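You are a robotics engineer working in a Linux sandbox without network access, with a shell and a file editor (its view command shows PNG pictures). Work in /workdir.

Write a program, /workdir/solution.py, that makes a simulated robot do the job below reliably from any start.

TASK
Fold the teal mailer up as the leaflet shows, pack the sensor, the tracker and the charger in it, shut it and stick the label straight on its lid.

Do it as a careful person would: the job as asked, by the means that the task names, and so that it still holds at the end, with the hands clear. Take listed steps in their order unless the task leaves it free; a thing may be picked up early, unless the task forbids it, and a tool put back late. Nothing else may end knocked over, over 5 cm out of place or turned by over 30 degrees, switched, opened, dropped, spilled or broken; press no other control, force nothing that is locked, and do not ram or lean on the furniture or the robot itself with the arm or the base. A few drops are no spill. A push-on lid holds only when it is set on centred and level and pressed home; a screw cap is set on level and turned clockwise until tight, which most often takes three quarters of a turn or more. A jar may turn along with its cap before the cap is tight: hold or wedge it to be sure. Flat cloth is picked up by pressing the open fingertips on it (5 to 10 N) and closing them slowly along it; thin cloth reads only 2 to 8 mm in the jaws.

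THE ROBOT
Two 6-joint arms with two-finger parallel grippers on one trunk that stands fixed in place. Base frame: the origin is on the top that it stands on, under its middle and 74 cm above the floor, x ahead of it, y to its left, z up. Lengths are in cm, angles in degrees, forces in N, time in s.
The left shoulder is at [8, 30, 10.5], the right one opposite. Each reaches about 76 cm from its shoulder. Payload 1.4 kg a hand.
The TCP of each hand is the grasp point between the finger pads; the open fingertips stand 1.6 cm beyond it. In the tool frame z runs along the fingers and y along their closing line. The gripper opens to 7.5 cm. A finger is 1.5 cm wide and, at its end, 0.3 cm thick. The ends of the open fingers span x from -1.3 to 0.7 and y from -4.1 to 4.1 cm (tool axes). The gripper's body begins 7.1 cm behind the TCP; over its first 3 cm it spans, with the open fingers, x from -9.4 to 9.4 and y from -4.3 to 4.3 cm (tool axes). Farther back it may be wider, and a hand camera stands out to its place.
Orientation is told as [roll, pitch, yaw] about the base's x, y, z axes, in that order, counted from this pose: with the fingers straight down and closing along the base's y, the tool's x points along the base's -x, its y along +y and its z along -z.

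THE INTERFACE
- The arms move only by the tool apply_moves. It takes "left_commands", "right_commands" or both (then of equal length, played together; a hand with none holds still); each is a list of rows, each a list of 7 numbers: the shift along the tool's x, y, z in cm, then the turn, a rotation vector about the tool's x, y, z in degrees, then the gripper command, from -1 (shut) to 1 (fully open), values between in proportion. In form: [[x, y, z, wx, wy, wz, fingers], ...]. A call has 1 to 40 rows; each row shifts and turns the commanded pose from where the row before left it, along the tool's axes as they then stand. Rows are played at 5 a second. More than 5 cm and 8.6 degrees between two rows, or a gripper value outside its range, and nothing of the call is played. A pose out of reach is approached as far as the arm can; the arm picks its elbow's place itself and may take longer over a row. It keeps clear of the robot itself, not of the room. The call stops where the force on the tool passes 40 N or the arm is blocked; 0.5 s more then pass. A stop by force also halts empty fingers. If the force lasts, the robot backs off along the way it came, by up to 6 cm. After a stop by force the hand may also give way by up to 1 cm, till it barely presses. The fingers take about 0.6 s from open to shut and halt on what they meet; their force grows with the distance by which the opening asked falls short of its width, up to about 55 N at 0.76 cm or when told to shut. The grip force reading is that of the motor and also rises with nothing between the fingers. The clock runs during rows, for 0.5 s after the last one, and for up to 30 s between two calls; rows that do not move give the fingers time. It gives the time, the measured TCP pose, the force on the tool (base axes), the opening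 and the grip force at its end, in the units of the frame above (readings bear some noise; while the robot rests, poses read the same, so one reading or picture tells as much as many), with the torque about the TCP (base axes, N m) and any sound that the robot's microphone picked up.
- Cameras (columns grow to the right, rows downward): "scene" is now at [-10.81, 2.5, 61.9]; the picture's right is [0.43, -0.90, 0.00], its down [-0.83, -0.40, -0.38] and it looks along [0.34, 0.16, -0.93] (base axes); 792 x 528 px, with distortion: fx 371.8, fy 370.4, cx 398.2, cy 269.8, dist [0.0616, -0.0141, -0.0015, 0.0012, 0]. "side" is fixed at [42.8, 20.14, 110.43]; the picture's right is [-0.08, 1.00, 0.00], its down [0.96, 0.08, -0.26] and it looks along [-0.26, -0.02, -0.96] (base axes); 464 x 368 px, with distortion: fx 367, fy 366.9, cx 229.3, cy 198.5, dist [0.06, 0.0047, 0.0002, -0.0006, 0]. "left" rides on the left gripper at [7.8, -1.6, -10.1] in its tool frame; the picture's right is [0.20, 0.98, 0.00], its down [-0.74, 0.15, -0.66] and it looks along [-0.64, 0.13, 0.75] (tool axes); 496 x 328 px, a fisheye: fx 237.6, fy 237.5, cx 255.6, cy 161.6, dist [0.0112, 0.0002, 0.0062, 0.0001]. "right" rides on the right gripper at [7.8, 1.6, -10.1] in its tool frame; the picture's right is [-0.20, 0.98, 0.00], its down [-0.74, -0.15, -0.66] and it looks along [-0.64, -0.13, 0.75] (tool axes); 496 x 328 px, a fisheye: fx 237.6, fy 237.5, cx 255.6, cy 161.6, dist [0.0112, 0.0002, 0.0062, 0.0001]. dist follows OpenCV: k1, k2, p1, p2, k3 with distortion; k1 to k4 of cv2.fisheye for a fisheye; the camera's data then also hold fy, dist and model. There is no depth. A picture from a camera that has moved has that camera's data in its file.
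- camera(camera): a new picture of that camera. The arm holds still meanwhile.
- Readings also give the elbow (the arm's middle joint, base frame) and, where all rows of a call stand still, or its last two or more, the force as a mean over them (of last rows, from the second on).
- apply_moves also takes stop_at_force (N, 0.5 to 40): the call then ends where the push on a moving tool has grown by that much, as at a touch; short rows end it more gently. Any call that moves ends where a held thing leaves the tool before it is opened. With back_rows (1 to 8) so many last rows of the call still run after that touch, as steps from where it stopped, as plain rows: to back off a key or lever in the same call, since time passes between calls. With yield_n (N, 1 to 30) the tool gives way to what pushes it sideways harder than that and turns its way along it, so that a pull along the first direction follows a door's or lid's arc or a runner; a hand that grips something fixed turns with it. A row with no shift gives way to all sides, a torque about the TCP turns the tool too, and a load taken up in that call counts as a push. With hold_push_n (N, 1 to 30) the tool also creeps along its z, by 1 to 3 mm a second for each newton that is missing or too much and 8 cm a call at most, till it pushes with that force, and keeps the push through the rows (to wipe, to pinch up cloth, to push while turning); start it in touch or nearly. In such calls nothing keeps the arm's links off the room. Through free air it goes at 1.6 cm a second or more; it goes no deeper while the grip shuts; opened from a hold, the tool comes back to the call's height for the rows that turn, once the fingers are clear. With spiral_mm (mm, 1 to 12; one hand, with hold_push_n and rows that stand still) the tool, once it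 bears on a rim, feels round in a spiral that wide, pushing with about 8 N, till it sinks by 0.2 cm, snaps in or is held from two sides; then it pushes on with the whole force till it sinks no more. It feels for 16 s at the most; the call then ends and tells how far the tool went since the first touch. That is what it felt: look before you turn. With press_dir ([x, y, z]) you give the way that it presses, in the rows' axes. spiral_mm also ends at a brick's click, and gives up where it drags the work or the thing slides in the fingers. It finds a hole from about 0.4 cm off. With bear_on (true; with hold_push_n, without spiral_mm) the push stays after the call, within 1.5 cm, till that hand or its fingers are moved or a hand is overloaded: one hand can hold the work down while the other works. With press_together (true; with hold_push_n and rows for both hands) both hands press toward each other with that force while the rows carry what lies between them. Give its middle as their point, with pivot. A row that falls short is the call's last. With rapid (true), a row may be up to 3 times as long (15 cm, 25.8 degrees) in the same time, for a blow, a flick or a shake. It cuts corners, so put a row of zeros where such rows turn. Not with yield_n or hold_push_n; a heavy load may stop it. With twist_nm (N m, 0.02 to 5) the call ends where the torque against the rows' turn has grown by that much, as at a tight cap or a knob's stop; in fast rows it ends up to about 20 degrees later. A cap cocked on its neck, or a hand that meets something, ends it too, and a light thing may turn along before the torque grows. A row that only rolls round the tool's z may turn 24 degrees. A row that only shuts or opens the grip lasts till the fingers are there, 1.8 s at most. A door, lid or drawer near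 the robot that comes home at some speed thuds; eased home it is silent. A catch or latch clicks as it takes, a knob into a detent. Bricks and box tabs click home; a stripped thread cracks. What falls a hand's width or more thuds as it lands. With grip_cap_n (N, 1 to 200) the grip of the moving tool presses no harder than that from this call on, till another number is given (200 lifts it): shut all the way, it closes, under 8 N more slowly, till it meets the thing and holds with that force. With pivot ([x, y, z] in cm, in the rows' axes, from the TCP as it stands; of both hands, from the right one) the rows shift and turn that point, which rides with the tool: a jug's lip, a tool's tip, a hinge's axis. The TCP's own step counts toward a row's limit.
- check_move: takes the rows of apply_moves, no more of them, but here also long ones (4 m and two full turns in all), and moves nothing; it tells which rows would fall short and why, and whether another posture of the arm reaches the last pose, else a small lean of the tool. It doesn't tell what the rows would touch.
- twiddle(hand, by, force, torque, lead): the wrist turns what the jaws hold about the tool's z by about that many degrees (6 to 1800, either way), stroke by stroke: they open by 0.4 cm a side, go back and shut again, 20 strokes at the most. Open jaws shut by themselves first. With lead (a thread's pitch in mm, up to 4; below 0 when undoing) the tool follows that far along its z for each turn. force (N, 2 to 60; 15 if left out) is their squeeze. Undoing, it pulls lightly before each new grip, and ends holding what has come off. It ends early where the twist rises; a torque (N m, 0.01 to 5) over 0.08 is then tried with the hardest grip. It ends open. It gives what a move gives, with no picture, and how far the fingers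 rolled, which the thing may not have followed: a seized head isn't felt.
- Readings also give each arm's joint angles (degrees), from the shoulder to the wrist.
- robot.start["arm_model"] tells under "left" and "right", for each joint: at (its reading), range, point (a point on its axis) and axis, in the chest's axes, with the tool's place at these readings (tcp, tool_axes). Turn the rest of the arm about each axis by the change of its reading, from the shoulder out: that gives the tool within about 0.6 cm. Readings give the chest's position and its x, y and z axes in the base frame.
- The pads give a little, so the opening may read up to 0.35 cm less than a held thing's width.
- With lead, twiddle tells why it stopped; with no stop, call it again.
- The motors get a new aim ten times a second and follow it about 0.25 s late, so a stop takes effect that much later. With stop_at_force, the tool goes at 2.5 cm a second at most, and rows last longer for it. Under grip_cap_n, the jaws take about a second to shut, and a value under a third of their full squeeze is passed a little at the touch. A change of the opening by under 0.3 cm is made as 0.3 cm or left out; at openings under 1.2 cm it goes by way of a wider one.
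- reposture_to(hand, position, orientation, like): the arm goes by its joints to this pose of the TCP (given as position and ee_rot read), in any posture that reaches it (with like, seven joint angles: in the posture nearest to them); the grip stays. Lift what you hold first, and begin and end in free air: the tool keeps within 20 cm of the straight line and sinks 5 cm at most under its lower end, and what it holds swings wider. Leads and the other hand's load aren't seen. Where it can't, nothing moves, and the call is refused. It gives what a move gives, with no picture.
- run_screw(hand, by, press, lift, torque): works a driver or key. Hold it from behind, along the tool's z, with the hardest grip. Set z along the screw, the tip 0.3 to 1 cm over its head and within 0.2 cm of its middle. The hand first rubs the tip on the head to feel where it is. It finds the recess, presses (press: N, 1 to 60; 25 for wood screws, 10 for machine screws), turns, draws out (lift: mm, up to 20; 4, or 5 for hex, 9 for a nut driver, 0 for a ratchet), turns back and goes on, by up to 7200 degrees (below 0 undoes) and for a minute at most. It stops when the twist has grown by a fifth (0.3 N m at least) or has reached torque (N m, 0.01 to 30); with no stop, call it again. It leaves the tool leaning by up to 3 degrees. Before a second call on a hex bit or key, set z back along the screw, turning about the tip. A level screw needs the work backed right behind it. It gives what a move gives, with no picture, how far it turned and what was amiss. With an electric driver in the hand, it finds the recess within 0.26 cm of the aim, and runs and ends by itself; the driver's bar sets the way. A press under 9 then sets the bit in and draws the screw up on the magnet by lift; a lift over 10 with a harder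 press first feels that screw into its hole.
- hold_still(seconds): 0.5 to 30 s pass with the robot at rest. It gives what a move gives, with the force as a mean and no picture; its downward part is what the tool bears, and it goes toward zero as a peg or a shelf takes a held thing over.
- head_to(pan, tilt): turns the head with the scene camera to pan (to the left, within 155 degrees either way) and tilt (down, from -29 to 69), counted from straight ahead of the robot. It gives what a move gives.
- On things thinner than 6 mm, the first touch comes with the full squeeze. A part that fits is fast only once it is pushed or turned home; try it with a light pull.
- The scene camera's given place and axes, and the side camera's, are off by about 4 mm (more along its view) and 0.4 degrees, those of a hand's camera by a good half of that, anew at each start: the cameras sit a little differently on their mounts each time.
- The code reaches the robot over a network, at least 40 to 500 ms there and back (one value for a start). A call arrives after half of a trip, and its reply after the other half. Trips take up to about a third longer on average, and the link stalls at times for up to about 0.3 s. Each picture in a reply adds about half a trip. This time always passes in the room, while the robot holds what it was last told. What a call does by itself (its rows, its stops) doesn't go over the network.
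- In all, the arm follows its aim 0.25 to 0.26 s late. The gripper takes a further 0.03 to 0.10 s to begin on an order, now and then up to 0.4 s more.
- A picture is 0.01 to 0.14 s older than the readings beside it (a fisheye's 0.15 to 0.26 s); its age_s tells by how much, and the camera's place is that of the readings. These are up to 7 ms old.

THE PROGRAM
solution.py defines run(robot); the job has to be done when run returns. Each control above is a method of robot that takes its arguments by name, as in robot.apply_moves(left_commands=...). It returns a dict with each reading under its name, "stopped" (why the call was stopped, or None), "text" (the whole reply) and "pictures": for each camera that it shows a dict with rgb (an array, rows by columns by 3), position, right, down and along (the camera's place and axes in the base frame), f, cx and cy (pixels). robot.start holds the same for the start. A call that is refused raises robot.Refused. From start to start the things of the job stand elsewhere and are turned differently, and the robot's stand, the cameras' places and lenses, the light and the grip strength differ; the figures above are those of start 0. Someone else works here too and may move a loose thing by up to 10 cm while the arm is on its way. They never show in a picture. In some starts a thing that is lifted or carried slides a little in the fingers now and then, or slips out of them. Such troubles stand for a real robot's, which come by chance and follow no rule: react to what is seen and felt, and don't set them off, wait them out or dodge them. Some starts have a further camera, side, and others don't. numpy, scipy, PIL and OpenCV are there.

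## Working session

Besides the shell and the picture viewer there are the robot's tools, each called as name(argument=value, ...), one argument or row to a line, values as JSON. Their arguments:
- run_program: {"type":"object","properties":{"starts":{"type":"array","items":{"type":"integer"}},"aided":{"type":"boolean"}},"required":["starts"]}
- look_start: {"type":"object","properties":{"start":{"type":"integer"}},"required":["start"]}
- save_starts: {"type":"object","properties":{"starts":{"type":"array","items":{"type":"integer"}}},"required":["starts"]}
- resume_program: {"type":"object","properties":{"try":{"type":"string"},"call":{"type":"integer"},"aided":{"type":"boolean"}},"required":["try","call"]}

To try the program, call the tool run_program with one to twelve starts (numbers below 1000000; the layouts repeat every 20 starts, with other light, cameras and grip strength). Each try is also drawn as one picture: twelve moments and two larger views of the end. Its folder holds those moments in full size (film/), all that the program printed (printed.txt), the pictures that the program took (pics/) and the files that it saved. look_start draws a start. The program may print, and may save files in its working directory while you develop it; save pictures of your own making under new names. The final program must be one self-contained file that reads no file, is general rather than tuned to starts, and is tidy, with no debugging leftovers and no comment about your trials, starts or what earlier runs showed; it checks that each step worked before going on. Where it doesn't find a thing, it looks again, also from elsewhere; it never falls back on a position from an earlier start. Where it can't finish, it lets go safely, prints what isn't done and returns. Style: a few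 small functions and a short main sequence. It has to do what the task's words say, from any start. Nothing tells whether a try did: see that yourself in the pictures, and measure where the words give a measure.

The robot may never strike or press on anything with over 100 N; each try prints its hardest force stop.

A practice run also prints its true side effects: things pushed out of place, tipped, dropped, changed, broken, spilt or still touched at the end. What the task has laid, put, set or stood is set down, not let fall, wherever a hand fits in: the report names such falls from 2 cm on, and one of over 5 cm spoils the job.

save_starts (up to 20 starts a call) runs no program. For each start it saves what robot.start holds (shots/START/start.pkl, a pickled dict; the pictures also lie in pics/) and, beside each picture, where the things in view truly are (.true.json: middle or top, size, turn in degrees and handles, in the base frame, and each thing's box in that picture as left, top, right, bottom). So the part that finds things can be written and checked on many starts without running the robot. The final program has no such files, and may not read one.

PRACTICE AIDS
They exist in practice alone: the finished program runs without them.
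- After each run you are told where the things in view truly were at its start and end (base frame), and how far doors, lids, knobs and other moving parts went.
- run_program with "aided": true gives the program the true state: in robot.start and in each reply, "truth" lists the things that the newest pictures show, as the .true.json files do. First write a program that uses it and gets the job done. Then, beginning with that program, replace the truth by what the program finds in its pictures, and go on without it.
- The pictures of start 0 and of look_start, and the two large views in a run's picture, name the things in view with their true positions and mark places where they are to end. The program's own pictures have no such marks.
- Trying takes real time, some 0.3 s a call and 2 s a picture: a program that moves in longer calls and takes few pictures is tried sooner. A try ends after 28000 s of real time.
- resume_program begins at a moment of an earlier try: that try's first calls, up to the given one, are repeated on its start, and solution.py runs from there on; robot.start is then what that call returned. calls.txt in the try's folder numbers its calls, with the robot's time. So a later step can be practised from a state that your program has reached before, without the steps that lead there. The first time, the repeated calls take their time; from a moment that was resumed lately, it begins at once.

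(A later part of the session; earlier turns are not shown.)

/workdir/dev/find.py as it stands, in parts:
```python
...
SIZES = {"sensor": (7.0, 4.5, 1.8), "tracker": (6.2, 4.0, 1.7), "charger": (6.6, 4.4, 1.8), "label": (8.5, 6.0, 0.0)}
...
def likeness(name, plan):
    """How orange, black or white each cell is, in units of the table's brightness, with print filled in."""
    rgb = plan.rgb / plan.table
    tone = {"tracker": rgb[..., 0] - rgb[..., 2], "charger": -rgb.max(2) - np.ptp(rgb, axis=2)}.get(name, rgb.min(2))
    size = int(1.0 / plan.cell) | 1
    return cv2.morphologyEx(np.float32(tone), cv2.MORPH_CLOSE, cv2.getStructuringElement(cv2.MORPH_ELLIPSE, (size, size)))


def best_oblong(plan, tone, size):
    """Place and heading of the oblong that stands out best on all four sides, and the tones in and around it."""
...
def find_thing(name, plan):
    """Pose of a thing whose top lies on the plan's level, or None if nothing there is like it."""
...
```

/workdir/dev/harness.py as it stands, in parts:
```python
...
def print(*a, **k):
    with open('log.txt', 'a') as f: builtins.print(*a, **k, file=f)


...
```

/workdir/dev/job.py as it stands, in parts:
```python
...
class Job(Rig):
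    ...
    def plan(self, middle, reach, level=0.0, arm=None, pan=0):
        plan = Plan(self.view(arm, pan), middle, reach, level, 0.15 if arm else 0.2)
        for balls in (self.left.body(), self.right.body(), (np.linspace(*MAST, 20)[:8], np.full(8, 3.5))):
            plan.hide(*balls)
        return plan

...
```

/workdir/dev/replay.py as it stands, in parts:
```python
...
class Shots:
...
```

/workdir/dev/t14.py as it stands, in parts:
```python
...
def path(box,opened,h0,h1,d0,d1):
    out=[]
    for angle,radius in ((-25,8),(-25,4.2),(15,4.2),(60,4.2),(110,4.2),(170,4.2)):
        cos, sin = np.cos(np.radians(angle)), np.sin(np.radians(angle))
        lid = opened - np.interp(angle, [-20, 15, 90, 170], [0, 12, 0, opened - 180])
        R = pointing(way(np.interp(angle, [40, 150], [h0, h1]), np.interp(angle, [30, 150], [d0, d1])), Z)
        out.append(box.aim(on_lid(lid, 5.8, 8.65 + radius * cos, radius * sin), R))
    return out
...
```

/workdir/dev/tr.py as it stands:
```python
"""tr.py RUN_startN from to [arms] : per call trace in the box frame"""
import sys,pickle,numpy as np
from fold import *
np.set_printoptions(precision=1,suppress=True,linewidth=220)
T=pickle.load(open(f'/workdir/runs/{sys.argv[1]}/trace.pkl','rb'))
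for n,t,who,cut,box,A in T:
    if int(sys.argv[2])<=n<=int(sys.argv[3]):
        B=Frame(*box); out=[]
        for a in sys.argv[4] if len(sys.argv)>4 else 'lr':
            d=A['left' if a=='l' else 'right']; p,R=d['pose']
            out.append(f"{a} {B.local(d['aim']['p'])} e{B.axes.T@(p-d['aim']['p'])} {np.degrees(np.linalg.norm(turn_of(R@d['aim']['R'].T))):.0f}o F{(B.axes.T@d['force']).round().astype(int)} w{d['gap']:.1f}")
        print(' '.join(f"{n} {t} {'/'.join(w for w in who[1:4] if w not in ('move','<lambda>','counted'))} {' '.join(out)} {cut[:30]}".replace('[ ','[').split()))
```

```bash
cd /workdir; sed -n '/^== 1\.2/,$p' runs/050_start27/log.txt | cut -c1-200 | head -60; cat dev/find.py
```

```text
== 1.2 the tracker lies in the way call 54 t 113.9 cpu 21
  F 55 charger scene [  0.6 -11.6 130.2] err [-0.1  0.7 -0.8] z 0.9 tilt 0 
  F 58 charger right [  0.8 -12.  130.4] err [ 0.1  0.3 -0.6] z 0.9 tilt 0 
    61 132.3  r aim [ 15.8 -12.2   1.8] err [ 2.4  0.3 -1.3] [ 0. -6.  0.] F [-4. -2. -0.] w 0.0
  l 64 138.6 [21.5, 21.5, 21.4, 21.4] [17.2 17.  -3.6] err [ 0.1  0.4 -0.6]
  F 65 charger scene None true [-5.8, -18.5, 0.9] 134.0 z 0.9 tilt 0 
  F 67 charger right None true [-5.8, -18.5, 0.9] 134.0 z 0.9 tilt 0 
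  F 69 charger right None true [-5.8, -18.5, 0.9] 134.0 z 0.9 tilt 0 
  F 71 charger right [ -4.9 -18.5 135.1] err [0.9 0.  1.1] z 0.9 tilt 0 
  AGAIN 2 the charger lies in the way
  F 72 charger scene None true [-5.8, -18.5, 0.9] 134.0 z 0.9 tilt 0 
  F 74 charger right None true [-5.8, -18.5, 0.9] 134.0 z 0.9 tilt 0 
  F 76 charger right None true [-5.8, -18.5, 0.9] 134.0 z 0.9 tilt 0 
  F 78 charger right None true [-5.8, -18.5, 0.9] 134.0 z 0.9 tilt 0 
Starting this step again: the charger is not to be seen.
  l 80 204.7 [21.8, 21.8, 21.8, 21.8] [17.2 17.  -3.6] err [ 0.1  0.4 -0.6]
  AGAIN 3 the charger lies in the way
  F 81 charger scene None true [-5.8, -18.5, 0.9] 134.0 z 0.9 tilt 0 
  F 83 charger right None true [-5.8, -18.5, 0.9] 134.0 z 0.9 tilt 0 
  F 85 charger right None true [-5.8, -18.5, 0.9] 134.0 z 0.9 tilt 0 
  F 87 charger right None true [-5.8, -18.5, 0.9] 134.0 z 0.9 tilt 0 
Starting this step again: the charger is not to be seen.
  l 89 242.4 [21.2, 21.2, 21.2, 21.2] [17.2 17.  -3.6] err [ 0.1  0.4 -0.6]
  AGAIN 4 the charger lies in the way
  F 90 charger scene None true [-5.8, -18.5, 0.9] 134.0 z 0.9 tilt 0 
  F 92 charger right None true [-5.8, -18.5, 0.9] 134.0 z 0.9 tilt 0 
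  F 94 charger right None true [-5.8, -18.5, 0.9] 134.0 z 0.9 tilt 0 
  F 96 charger right None true [-5.8, -18.5, 0.9] 134.0 z 0.9 tilt 0 
Starting this step again: the charger is not to be seen.
  l 98 279.9 [21.3, 21.3, 21.2, 21.2] [17.2 16.9 -3.7] err [ 0.1  0.3 -0.7]
  AGAIN 5 the charger lies in the way
  F 99 charger scene None true [-5.8, -18.5, 0.9] 134.0 z 0.9 tilt 0 
  F 101 charger right None true [-5.8, -18.5, 0.9] 134.0 z 0.9 tilt 0 
  F 103 charger right None true [-5.8, -18.5, 0.9] 134.0 z 0.9 tilt 0 
  F 105 charger right None true [-5.8, -18.5, 0.9] 134.0 z 0.9 tilt 0 
Starting this step again: the charger is not to be seen.
  l 107 316.7 [21.6, 21.6, 21.5, 21.5] [17.2 17.  -3.6] err [ 0.1  0.4 -0.6]
  AGAIN 6 the charger lies in the way
  F 108 charger scene None true [-5.8, -18.5, 0.9] 134.0 z 0.9 tilt 0 
  F 110 charger right None true [-5.8, -18.5, 0.9] 134.0 z 0.9 tilt 0 
  F 112 charger right None true [-5.8, -18.5, 0.9] 134.0 z 0.9 tilt 0 
  F 114 charger right None true [-5.8, -18.5, 0.9] 134.0 z 0.9 tilt 0 
Starting this step again: the charger is not to be seen.
  l 116 353.7 [21.4, 21.4, 21.3, 21.3] [17.2 17.  -3.6] err [ 0.1  0.4 -0.6]
  AGAIN 7 the charger lies in the way
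  F 117 charger scene None true [-5.8, -18.5, 0.9] 134.0 z 0.9 tilt 0 
  F 119 charger right None true [-5.8, -18.5, 0.9] 134.0 z 0.9 tilt 0 
  F 121 charger right [ -4.3 -17.8 110.2] err [  1.5   0.7 -23.8] z 0.9 tilt 0 
  F 123 charger right [ -5.5 -18.1 133.6] err [ 0.3  0.4 -0.4] z 0.9 tilt 0 
Starting this step again: the charger has been moved.
     ? IK right 3.2 [ 97. -26. 121.  83.  78.  47.]
     ? IK right 1.2 [-9.  3. 96. 71. 88. -9.]
  l 127 396.6 [21.6, 21.6, 21.6, 21.6] [17.2 17.  -3.6] err [ 0.1  0.4 -0.6]
STUCK Stuck('the charger lies in the way') 127
from see import *
from fold import *


class Plan:
    """A picture laid on a level and seen from above: rows run along x, columns along y."""

    def __init__(self, view, middle, reach, level=0.0, cell=0.2):
        offsets = np.arange(-reach, reach, cell)
        self.eye, self.level, self.cell, self.corner = view.place, level, cell, np.array(middle[:2]) - reach
        self.rgb = view.plan(middle[0] + offsets, middle[1] + offsets, level).astype(np.float32)
        self.heed = cv2.erode(np.float32(self.rgb.max(2) > 0), np.ones((5, 5)))
        grey = view.rgb[np.ptp(view.rgb, axis=2) < 0.12 * view.rgb.max(2)]
        self.table = np.median(grey[grey.max(1) > 0.75 * np.percentile(grey.max(1), 80)], 0)

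    def cells(self, points):
        flat = self.eye + (points - self.eye) * (self.level - self.eye[2]) / (points[:, 2:] - self.eye[2])
        return (flat[:, :2] - self.corner)[:, ::-1] / self.cell

    def hide(self, centres, radii):
        """Leave out what these balls cover."""
        for at, centre, radius in zip(self.cells(centres), centres, radii):
            drop, far = self.eye[2] - centre[2], np.linalg.norm(centre - self.eye)
            if drop > 5 and far > 18:
                size = radius * (self.eye[2] - self.level) / drop * np.sqrt(far / drop)
                cv2.circle(self.heed, np.round(at).astype(int), int(size / self.cell), 0, -1)

    def hide_dark(self):
        """Leave out the dark grey of the hands."""
        soft = cv2.GaussianBlur(self.rgb, (0, 0), 1)
        dark = (soft.max(2) < 0.6 * self.table.max()) & (np.ptp(soft, axis=2) < 0.25 * soft.max(2))
        self.heed *= 1 - cv2.dilate(cv2.erode(np.float32(dark), np.ones((3, 3))), np.ones((7, 7)))

    def paint(self, faces):
        canvas = np.zeros(np.multiply(self.heed.shape, 3), np.uint8)
        points = np.round((self.cells(np.vstack([corners for corners, _ in faces])) * 3 + 1) * 16).astype(np.int32)
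        for outline, (_, shade) in zip(np.split(points, np.cumsum([len(corners) for corners, _ in faces])), faces):
            cv2.fillPoly(canvas, [outline], 255 * shade, shift=4)
        return cv2.resize(canvas, self.heed.shape, interpolation=cv2.INTER_AREA) / np.float32(255)

    def misfit(self, seen, faces, blur):
        """Where the faces differ from what is seen, blurred over so many centimetres."""
        coarse = max(1, int(blur / self.cell))
        miss = cv2.resize((self.paint(faces) - seen) * self.heed, None, fx=1 / coarse, fy=1 / coarse, interpolation=cv2.INTER_AREA)
        return cv2.GaussianBlur(miss, (0, 0), blur / self.cell / coarse).ravel() * coarse * self.cell

    def cost(self, seen, faces, blur=0.2):
        return np.sum(self.misfit(seen, faces, blur) ** 2)

    def fit(self, seen, faces, first, steps, blurs):
        """Vary a model's values until its faces cover what is seen; those that do not show stay as they were."""
        x = first = np.array(first, float)
        for turn_by, blur in enumerate(blurs):
            def misses(x):
                return np.r_[self.misfit(seen, faces(x), blur), 0.06 * (x - first) / steps]

            miss, nudges = misses(x), np.diag(steps) * (-1) ** turn_by
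            slopes = np.stack([misses(x + nudge) - miss for nudge in nudges], 1)
            move = np.linalg.solve(slopes.T @ slopes + 0.005 * np.eye(len(x)), slopes.T @ miss) @ nudges
            x = min((x - share * move for share in (1, 0.4, 0)), key=lambda x: np.sum(misses(x) ** 2))
        return x


def mailer_faces(box, folds, eye):
    """Teal faces and bare cut edges of the mailer, the farthest panel first."""
    faces = []
    shapes = sorted(panels(box, folds).items(), key=lambda item: item[1][0][:, 2].mean() - 0.3 * np.linalg.norm(item[1][0].mean(0) - eye))
    for name, (corners, normal) in shapes:
        near, far = (corners + k * np.sign(normal @ (eye - corners[0])) * normal for k in (0.13, -0.13))
        faces.append((far, 1))
        faces += [(np.array([near[k], near[k + 1], far[k + 1], far[k]]), 0) for k in CUT[name]]
        faces.append((near, 1))
    return faces


def cut_edges(name):
    outline, hinges = PANELS[name][1], [np.add(child[0], child[-1]) / 2 for parent, child in PANELS.values() if parent == name]
    return [k for k in range(len(outline) - 1) if all(np.linalg.norm(np.add(outline[k], outline[k + 1]) / 2 - hinge) > 0.1 for hinge in hinges)]


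CUT = {name: cut_edges(name) for name in PANELS}


def teal_share(rgb):
    teal = tealness(rgb) / (cv2.GaussianBlur(rgb.max(2), (0, 0), 0.7) + 10)
    return np.clip((teal / np.median(teal[teal > 0.25]) - 0.15) / 0.7, 0, 1)


def find_mailer(plan, box, folds, loose):
    """Pose of the mailer and angles of its loose creases, starting from what they should be, or None."""
    seen, steps = teal_share(plan.rgb), np.r_[0.2, 0.2, 1, np.full(len(loose), 3)]
    first = np.r_[box.x, box.y, box.yaw, [folds[name] for name in loose]]

    def faces(x):
        return mailer_faces(Frame(*x[:3]), {**folds, **dict(zip(loose, x[3:]))}, plan.eye)

    def wrong(x):
        return plan.cost(np.maximum(seen, cv2.erode(plan.paint(faces(x)), np.ones((9, 9)))), faces(x), 0.4)

    def centred(yaw):
        x = np.r_[first[:2], yaw, first[3:]]
        there, here = (np.argwhere(mask * plan.heed > 0.5).mean(0) for mask in (seen, plan.paint(faces(x))))
        return np.r_[x[:2] + (there - here) * plan.cell, x[2:]]

    def refolded(x):
        for k, name in [*enumerate(loose, 3)] * 2:
            angles = [x[k], *range(-80 if name == "lid" or "ear" in name[0] else 0, 125, 8)]
            x = min((np.r_[x[:k], angle, x[k + 1:]] for angle in angles), key=lambda x: plan.cost(seen, faces(x), 0.4) + 0.02 * abs(x[k] - first[k]))
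        return x

    if np.sum(seen * plan.heed) * plan.cell ** 2 < 60:
        return None
    fits = []
    for guess in (lambda: first, lambda: refolded(first),
                  lambda: min(map(centred, box.yaw + np.arange(-110, 111, 10)), key=lambda x: plan.cost(seen, faces(x), 1.0)),
                  lambda: refolded(min(fits, key=wrong))):
        fits.append(plan.fit(seen, faces, guess(), steps, (1.5, 1, 1, 0.6, 0.6, 0.4, 0.4, 0.3, 0.3, 0.2, 0.2, 0.2)))
        if wrong(fits[-1]) < 2.5:
            break
    x = min(fits, key=wrong)
    plan.dbg = [round(float(wrong(x)), 1) for x in fits], seen, plan.paint(faces(x))  # DEV
    return (Frame(*x[:3]), dict(zip(loose, x[3:]))) if wrong(x) < 40 else None


SIZES = {"sensor": (7.0, 4.5, 1.8), "tracker": (6.2, 4.0, 1.7), "charger": (6.6, 4.4, 1.8), "label": (8.5, 6.0, 0.0)}
CORNERS = np.array([(1, 1, 0), (-1, 1, 0), (-1, -1, 0), (1, -1, 0)]) / 2


def likeness(name, plan):
    """How orange, black or white each cell is, in units of the table's brightness, with print filled in."""
    rgb = plan.rgb / plan.table
    tone = {"tracker": rgb[..., 0] - rgb[..., 2], "charger": -rgb.max(2) - np.ptp(rgb, axis=2)}.get(name, rgb.min(2))
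    size = int(1.0 / plan.cell) | 1
    return cv2.morphologyEx(np.float32(tone), cv2.MORPH_CLOSE, cv2.getStructuringElement(cv2.MORPH_ELLIPSE, (size, size)))


def best_oblong(plan, tone, size):
    """Place and heading of the oblong that stands out best on all four sides, and the tones in and around it."""
    offsets = np.arange(-int(7.5 / plan.cell), int(7.5 / plan.cell) + 1) * plan.cell
    grid, best = np.stack(np.meshgrid(offsets, offsets, indexing="ij"), -1), (-np.inf,)
    inland = cv2.erode(np.ones_like(tone), np.ones((int(11 / plan.cell),) * 2), borderValue=0) * plan.heed
    for yaw in range(0, 180, 10):
        local = grid @ turn(Z, yaw)[:2, :2]
        beyond = np.abs(local) - np.array(size[:2]) / 2
        inside, around = [], []
        for axis, sign in ((0, 1), (0, -1), (1, 1), (1, -1)):
            side = (beyond[..., 1 - axis] < -0.3) & (sign * local[..., axis] > 0)
            for means, middle in ((inside, -0.55), (around, 1.3)):
                strip = np.float32(side & (np.abs(beyond[..., axis] - middle) < 0.4))
                means.append(cv2.filter2D(tone, -1, strip / strip.sum()))
        inside, around = np.sort(inside, 0), np.sort(around, 0)
        score = (inside[:2].mean(0) - around[2:].mean(0)) * inland
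        at = np.unravel_index(score.argmax(), score.shape)
        best = max(best, (score[at], *(plan.corner + np.multiply(at, plan.cell)), yaw, inside[2][at], around[2][at]))
    return best


def find_thing(name, plan):
    """Pose of a thing whose top lies on the plan's level, or None if nothing there is like it."""
    tone, size = likeness(name, plan), SIZES[name]
    contrast, x, y, yaw, inside, around = best_oblong(plan, tone, size)

    def faces(pose):
        top = CORNERS * size @ turn(Z, -pose[2]) + (pose[0], pose[1], plan.level)
        foot = top - 0.85 * size[2] * Z * (name != "sensor")
        return [(np.array([top[k - 1], top[k], foot[k], foot[k - 1]]), 1) for k in range(4)] + [(top, 1)]

    near = cv2.dilate(plan.paint(faces((x, y, yaw))), np.ones((int(2.4 / plan.cell),) * 2))
    seen = np.clip((tone - around) / max(inside - around, 0.01) * 2 - 0.5, 0, 1) * near
    outlines = cv2.findContours(np.uint8(seen > 0.7), cv2.RETR_EXTERNAL, cv2.CHAIN_APPROX_SIMPLE)[0]
    seen = cv2.drawContours(np.float32(seen), outlines, -1, 1, -1)
    pose = plan.fit(seen, faces, (x, y, yaw), (0.15, 0.15, 3), (0.8, 0.5, 0.3, 0.3, 0.2, 0.2))
    plan.dbg = (contrast, inside, around, plan.cost(seen, faces(pose)), seen, plan.paint(faces(pose)))  # DEV
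    return Frame(*pose) if contrast > 0.2 and plan.cost(seen, faces(pose)) < 3.5 else None


def find_held_label(plan, tip, axes):
    """How far the label reaches behind the fingertips, its shift to their left and its turn from these axes, or None."""
    seen = np.clip(likeness("label", plan) * 3 - 1.3, 0, 1)

    def faces(x):
        return [(tip + (CORNERS * SIZES["label"] + (x[0] - 4.25, x[1], 0)) @ (axes @ turn(Z, x[2]) @ turn(Y, -x[3])).T, 1)]

    x = plan.fit(seen, faces, (1.4, 0, 0, 6), (0.2, 0.2, 2, 0.5), (1.5, 1, 0.6, 0.4, 0.3, 0.2, 0.2))
    near = cv2.dilate(plan.paint(faces(x)), np.ones((9, 9)))
    plan.dbg = x, plan.cost(seen * near, faces(x)), seen, plan.paint(faces(x))  # DEV
    return x[:3] if plan.cost(seen * near, faces(x)) < 5 < np.sum(seen * near * plan.heed) * plan.cell ** 2 else None
```

```bash
cd /workdir/dev; cat replay.py | head -40; python3 tr.py 050_start27 55 64 r | cut -c1-200; ls ../runs/050_start27/pics | grep png | tr '\n' ' '
```

```text
"""offline helper: job from a checkpoint, with the pictures of that run"""
import sys,pickle,glob,json,importlib.util,os
import numpy as np, cv2
os.chdir('/tmp')
spec=importlib.util.spec_from_file_location('sol','/workdir/solution.py'); S=importlib.util.module_from_spec(spec); spec.loader.exec_module(S)
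def load(f):
    j=json.load(open(f[:-4]+'.json')); j['rgb']=cv2.imread(f)[...,::-1].copy(); return S.View(j)
class Shots:
    def __init__(s,run):
        s.dir=f'/workdir/runs/{run}'; s.log=pickle.load(open(s.dir+'/log.pkl','rb'))
        s.files=[f for f in sorted(glob.glob(s.dir+'/pics/*.png')) if not f.split('/')[-1].startswith('000')]
    def job(s,ck,n):
        job=S.Job.__new__(S.Job); job.__dict__.update(S.thaw(pickle.load(open(f'{s.dir}/ck_{ck}.pkl','rb'))[3])); job.arms=job.left,job.right
        k=[e[0] for e in s.log].index(n); e=s.log[k]
        job.left.q,job.right.q=(np.radians(q)[S.JOINTS] for q in e[3:5])
        job.picture=lambda *a, **k: load(s.files[k]); job.T={t['name']:t for t in e[2] or []}
        return job
56 122.3 travel/come_over r [-14.7 -29.6 8.8] e[0. -0.5 0. ] 1o F[3 4 2] w7.5
57 123.5 settle/travel r [-14.7 -29.6 8.8] e[0. 0.3 -0.1] 1o F[0 -3 -2] w7.5
59 126.3 come_over/draw_out r [-14.5 -29.9 4.3] e[-0.2 0.1 -0.2] 0o F[-1 0 2] w0.0
60 127.6 settle/come_over r [-14.5 -29.9 4.3] e[0.1 0.1 -0. ] 1o F[1 2 2] w0.0
61 132.3 drag/draw_out r [ 0.5 -29.2 1.8] e[2.3 0.4 -1.3] 6o F[-4 -2 0] w0.0
62 134.1 lift/drag r [ 0.5 -29.2 9.8] e[1.2 0.2 -0.4] 2o F[0 -1 -2] w0.0
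63 138.6 travel/aside r [19. -49.8 13. ] e[0. 0.2 -0.1] 1o F[-4 1 -3] w0.0
000_left.png 000_right.png 000_scene.png 000_side.png 002_scene.png 004_left.png 005_right.png 008_left.png 009_right.png 012_left.png 013_right.png 015_left.png 016_right.png 019_scene.png 020_scene.png 022_scene.png 026_right.png 043_scene.png 044_scene.png 046_scene.png 050_right.png 064_scene.png 065_scene.png 067_scene.png 071_right.png 078_scene.png 079_scene.png 082_right.png 084_right.png 088_right.png 089_scene.png 091_right.png 094_right.png 097_right.png 099_scene.png 100_scene.png 102_right.png 105_right.png 107_right.png 110_scene.png 111_scene.png 113_right.png 116_right.png 118_right.png 121_scene.png 122_scene.png 124_right.png 127_right.png 129_right.png 132_scene.png 133_scene.png 135_right.png 137_right.png 140_right.png 142_scene.png 143_scene.png 145_right.png 147_right.png 150_right.png 154_scene.png 
```

```bash
cd /workdir/runs/050_start27/pics; python3 - <<'E'
import cv2,numpy as np
a=cv2.imread('067_scene.png'); b=cv2.imread('079_scene.png')
r=[cv2.resize(cv2.imread(f),(528,349)) for f in ('071_right.png','084_right.png','088_right.png')]
cv2.imwrite('/tmp/m.png',np.vstack([np.hstack([a,b]),np.hstack(r)]))
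E
```

```text
(no output)
```

View /tmp/m.png

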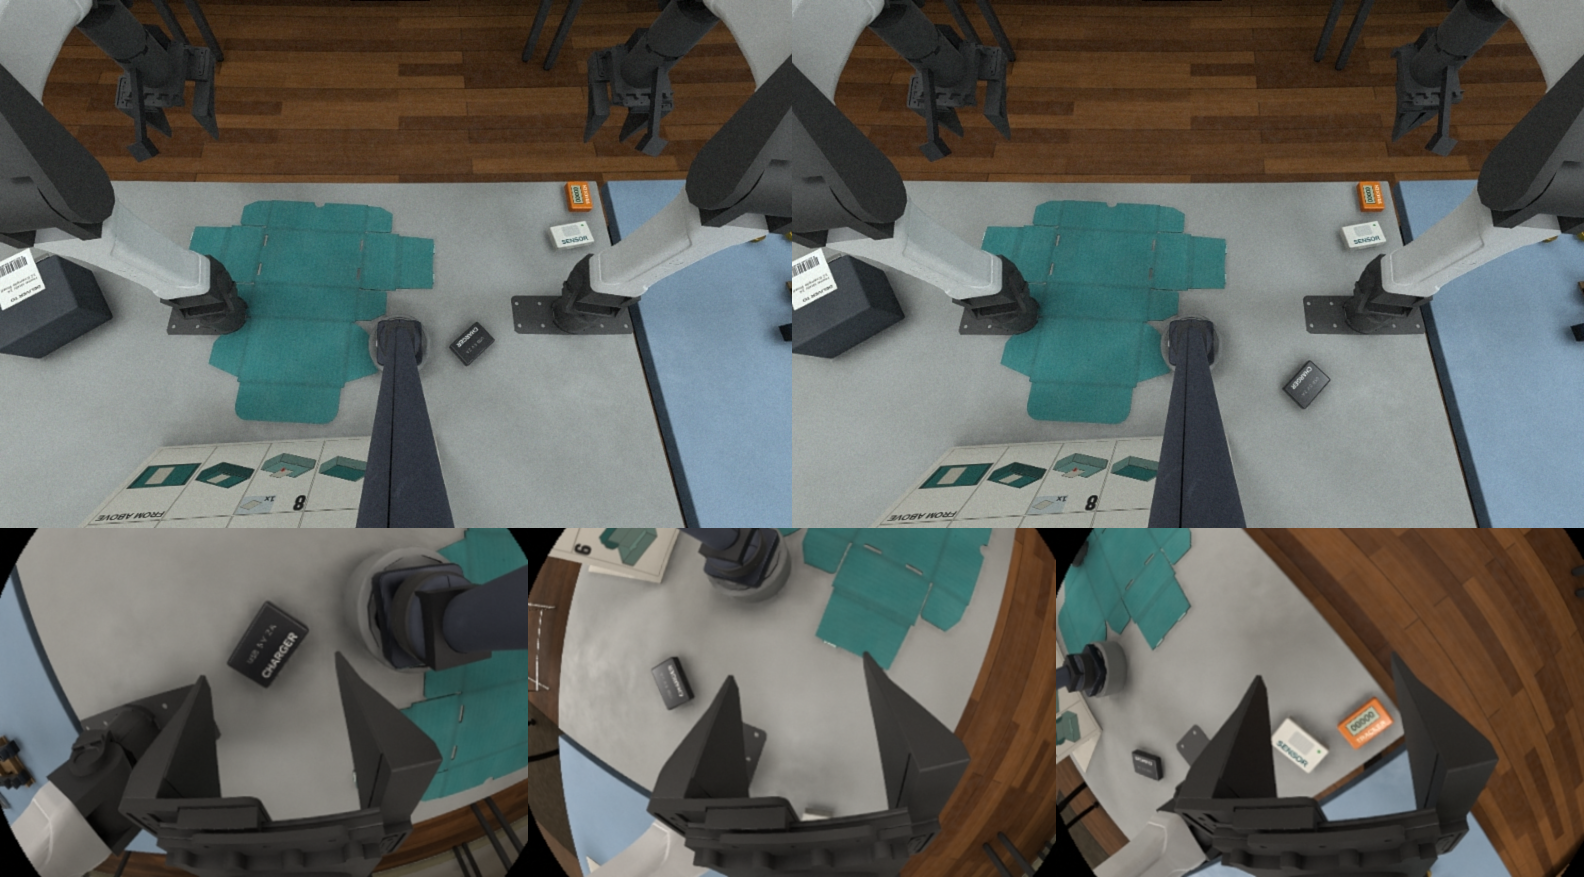

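```bash
cd /workdir/dev; cat > /tmp/r1.py <<'E'
import sys; sys.path.insert(0,'/workdir/dev')
from replay import *
sh=Shots('050_start27'); out=[]
for n,arm in ((55,0),(65,0),(72,0),(69,1),(76,1)):
    job=sh.job('1_2',n); plan=job.plan((17,-8),38,1.8,job.right if arm else None)
    t=S.find_thing('charger',plan); print(n,t and (t.x,t.y,t.yaw),np.round(plan.dbg[:4],2), np.round(S.best_oblong(plan,S.likeness('charger',plan),S.SIZES['charger']),2))
    out.append(np.vstack([plan.rgb[...,::-1],np.dstack([plan.heed*60,plan.dbg[4]*255,plan.dbg[5]*255])]))
cv2.imwrite('/tmp/m.png',np.hstack(out).clip(0,255).astype(np.uint8))
E
python3 /tmp/r1.py
```

```text
Traceback (most recent call last):
  File "/tmp/r1.py", line 5, in <module>
    job=sh.job('1_2',n); plan=job.plan((17,-8),38,1.8,job.right if arm else None)
                              ~~~~~~~~^^^^^^^^^^^^^^^^^^^^^^^^^^^^^^^^^^^^^^^^^^^
  File "/workdir/solution.py", line 856, in plan
    plan = Plan(self.view(arm, pan), middle, reach, level, 0.15 if arm else 0.2)
                ~~~~~~~~~^^^^^^^^^^
  File "/workdir/solution.py", line 851, in view
    view = self.picture(arm, pan)
  File "/workdir/dev/replay.py", line 16, in <lambda>
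    job.picture=lambda *a, **k: load(s.files[k]); job.T={t['name']:t for t in e[2] or []}
                                     ~~~~~~~^^^
TypeError: list indices must be integers or slices, not dict
```

```bash
cd /workdir/dev; sed -i 's/job.picture=lambda \*a, \*\*k: load/job.picture=lambda *a, **kw: load/' replay.py; python3 /tmp/r1.py
```

```text
55 (np.float64(0.623267317795848), np.float64(-11.640744897571398), np.float64(130.1869809564855)) [ 0.43 -0.35 -0.82  0.18] [  0.43   0.6  -11.4  130.    -0.35  -0.82]
65 None [ 0.27 -0.97 -1.3  13.88] [  0.27  27.   -39.    30.    -0.97  -1.3 ]
72 None [ 0.28 -0.85 -1.26 14.34] [  0.28  26.6  -39.2   30.    -0.85  -1.26]
69 None [ 0.28 -0.51 -0.87  3.94] [  0.28  -4.05 -17.35 110.    -0.51  -0.87]
76 None [ 0.27 -0.52 -0.87  3.84] [  0.27  -3.9  -17.35 110.    -0.52  -0.87]Traceback (most recent call last):
  File "/tmp/r1.py", line 8, in <module>
    cv2.imwrite('/tmp/m.png',np.hstack(out).clip(0,255).astype(np.uint8))
                             ~~~~~~~~~^^^^^
    return _nx.concatenate(arrs, 1, dtype=dtype, casting=casting)
           ~~~~~~~~~~~~~~~^^^^^^^^^^^^^^^^^^^^^^^^^^^^^^^^^^^^^^^
ValueError: all the input array dimensions except for the concatenation axis must match exactly, but along dimension 0, the array at index 0 has size 760 and the array at index 3 has size 1014
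```

```bash
cd /workdir/dev; cat > /tmp/r1.py <<'E'
import sys; sys.path.insert(0,'/workdir/dev')
from replay import *
sh=Shots('050_start27'); out=[]
for n,arm in ((55,0),(65,0),(69,1)):
    job=sh.job('1_2',n); plan=job.plan((-2,-15),16,1.8,job.right if arm else None)
    t=S.find_thing('charger',plan); tone=S.likeness('charger',plan); print(n,t and np.round((t.x,t.y,t.yaw),1),np.round(plan.dbg[:4],2), plan.table)
    out.append(cv2.resize(np.vstack([plan.rgb[...,::-1],np.dstack([(tone+1.2)*255]*3),np.dstack([plan.heed*60,plan.dbg[4]*255,plan.dbg[5]*255])]),(320,960)))
cv2.imwrite('/tmp/m.png',np.hstack(out).clip(0,255).astype(np.uint8))
E
python3 /tmp/r1.py; ls /workdir/shots | tr '\n' ' '; cat f1.py | head -30
```

```text
55 [  0.6 -11.6 130.5] [ 0.43 -0.35 -0.82  0.19] [149. 156. 153.]
65 [ -5.9 -17.7 132.9] [ 0.27 -0.46 -0.92  1.24] [149. 156. 153.]
69 None [ 0.28 -0.51 -0.87  3.96] [158. 155. 148.]
0 1 10 11 12 13 14 15 16 17 18 19 2 3 4 5 6 7 8 9 from fd import *
D=chain(MAIN); rng=np.random.default_rng(0); ims=[]
for name,n,v,T,ql,qr in D[3:]:
    if n>465: break
    pose=pose_of(T); F=true_folds(T); free=[k for k in F if abs(F[k])>3 and k[0] not in ('outer','top','inner')]
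    if F.get(('outer',1),0)>80: free=[k for k in free if k in('lid','tuck') or k[0]=='wing' or (k[1]==-1 and F[('outer',-1)]<80)]
    t0=time.time(); p=plan_of(v,pose[:2]+[2,0],32,ql,qr); seen=teal_share(p.rgb)
    faces=lambda x: mailer_faces(Frame(*x[:3]),{**F,**dict(zip(free,x[3:]))},p.eye)
    x0=np.r_[pose,[F[k] for k in free]]; first=x0+rng.normal(size=len(x0))*np.r_[1.5,1.5,5,[6]*len(free)]
    x,c=p.fit(seen,faces,first,np.r_[.2,.2,1,[3]*len(free)],[2,1.5,1,1,.6,.6,.4,.4,.3,.3,.2,.2,.2])
    e=x-x0; print(n,f'cost {c:.1f} yaw {pose[2]:.0f}',e[:3].round(1),*[f'{short(k)}{d:+.0f}' for k,d in zip(free,e[3:]) if abs(d)>3])
    m=p.paint(faces(x)); ims.append((np.dstack([m,seen,seen*.5+.5*(1-p.heed)])*255).astype(np.uint8)[::-1,::-1][40:280,40:280])
idx=np.linspace(12,len(ims)-1,8).astype(int)
cv2.imwrite('/workdir/view/a.png',cv2.resize(np.vstack([np.hstack([ims[i] for i in idx[:4]]),np.hstack([ims[i] for i in idx[4:]])])[...,::-1],None,fx=1.6,fy=1.6))
```

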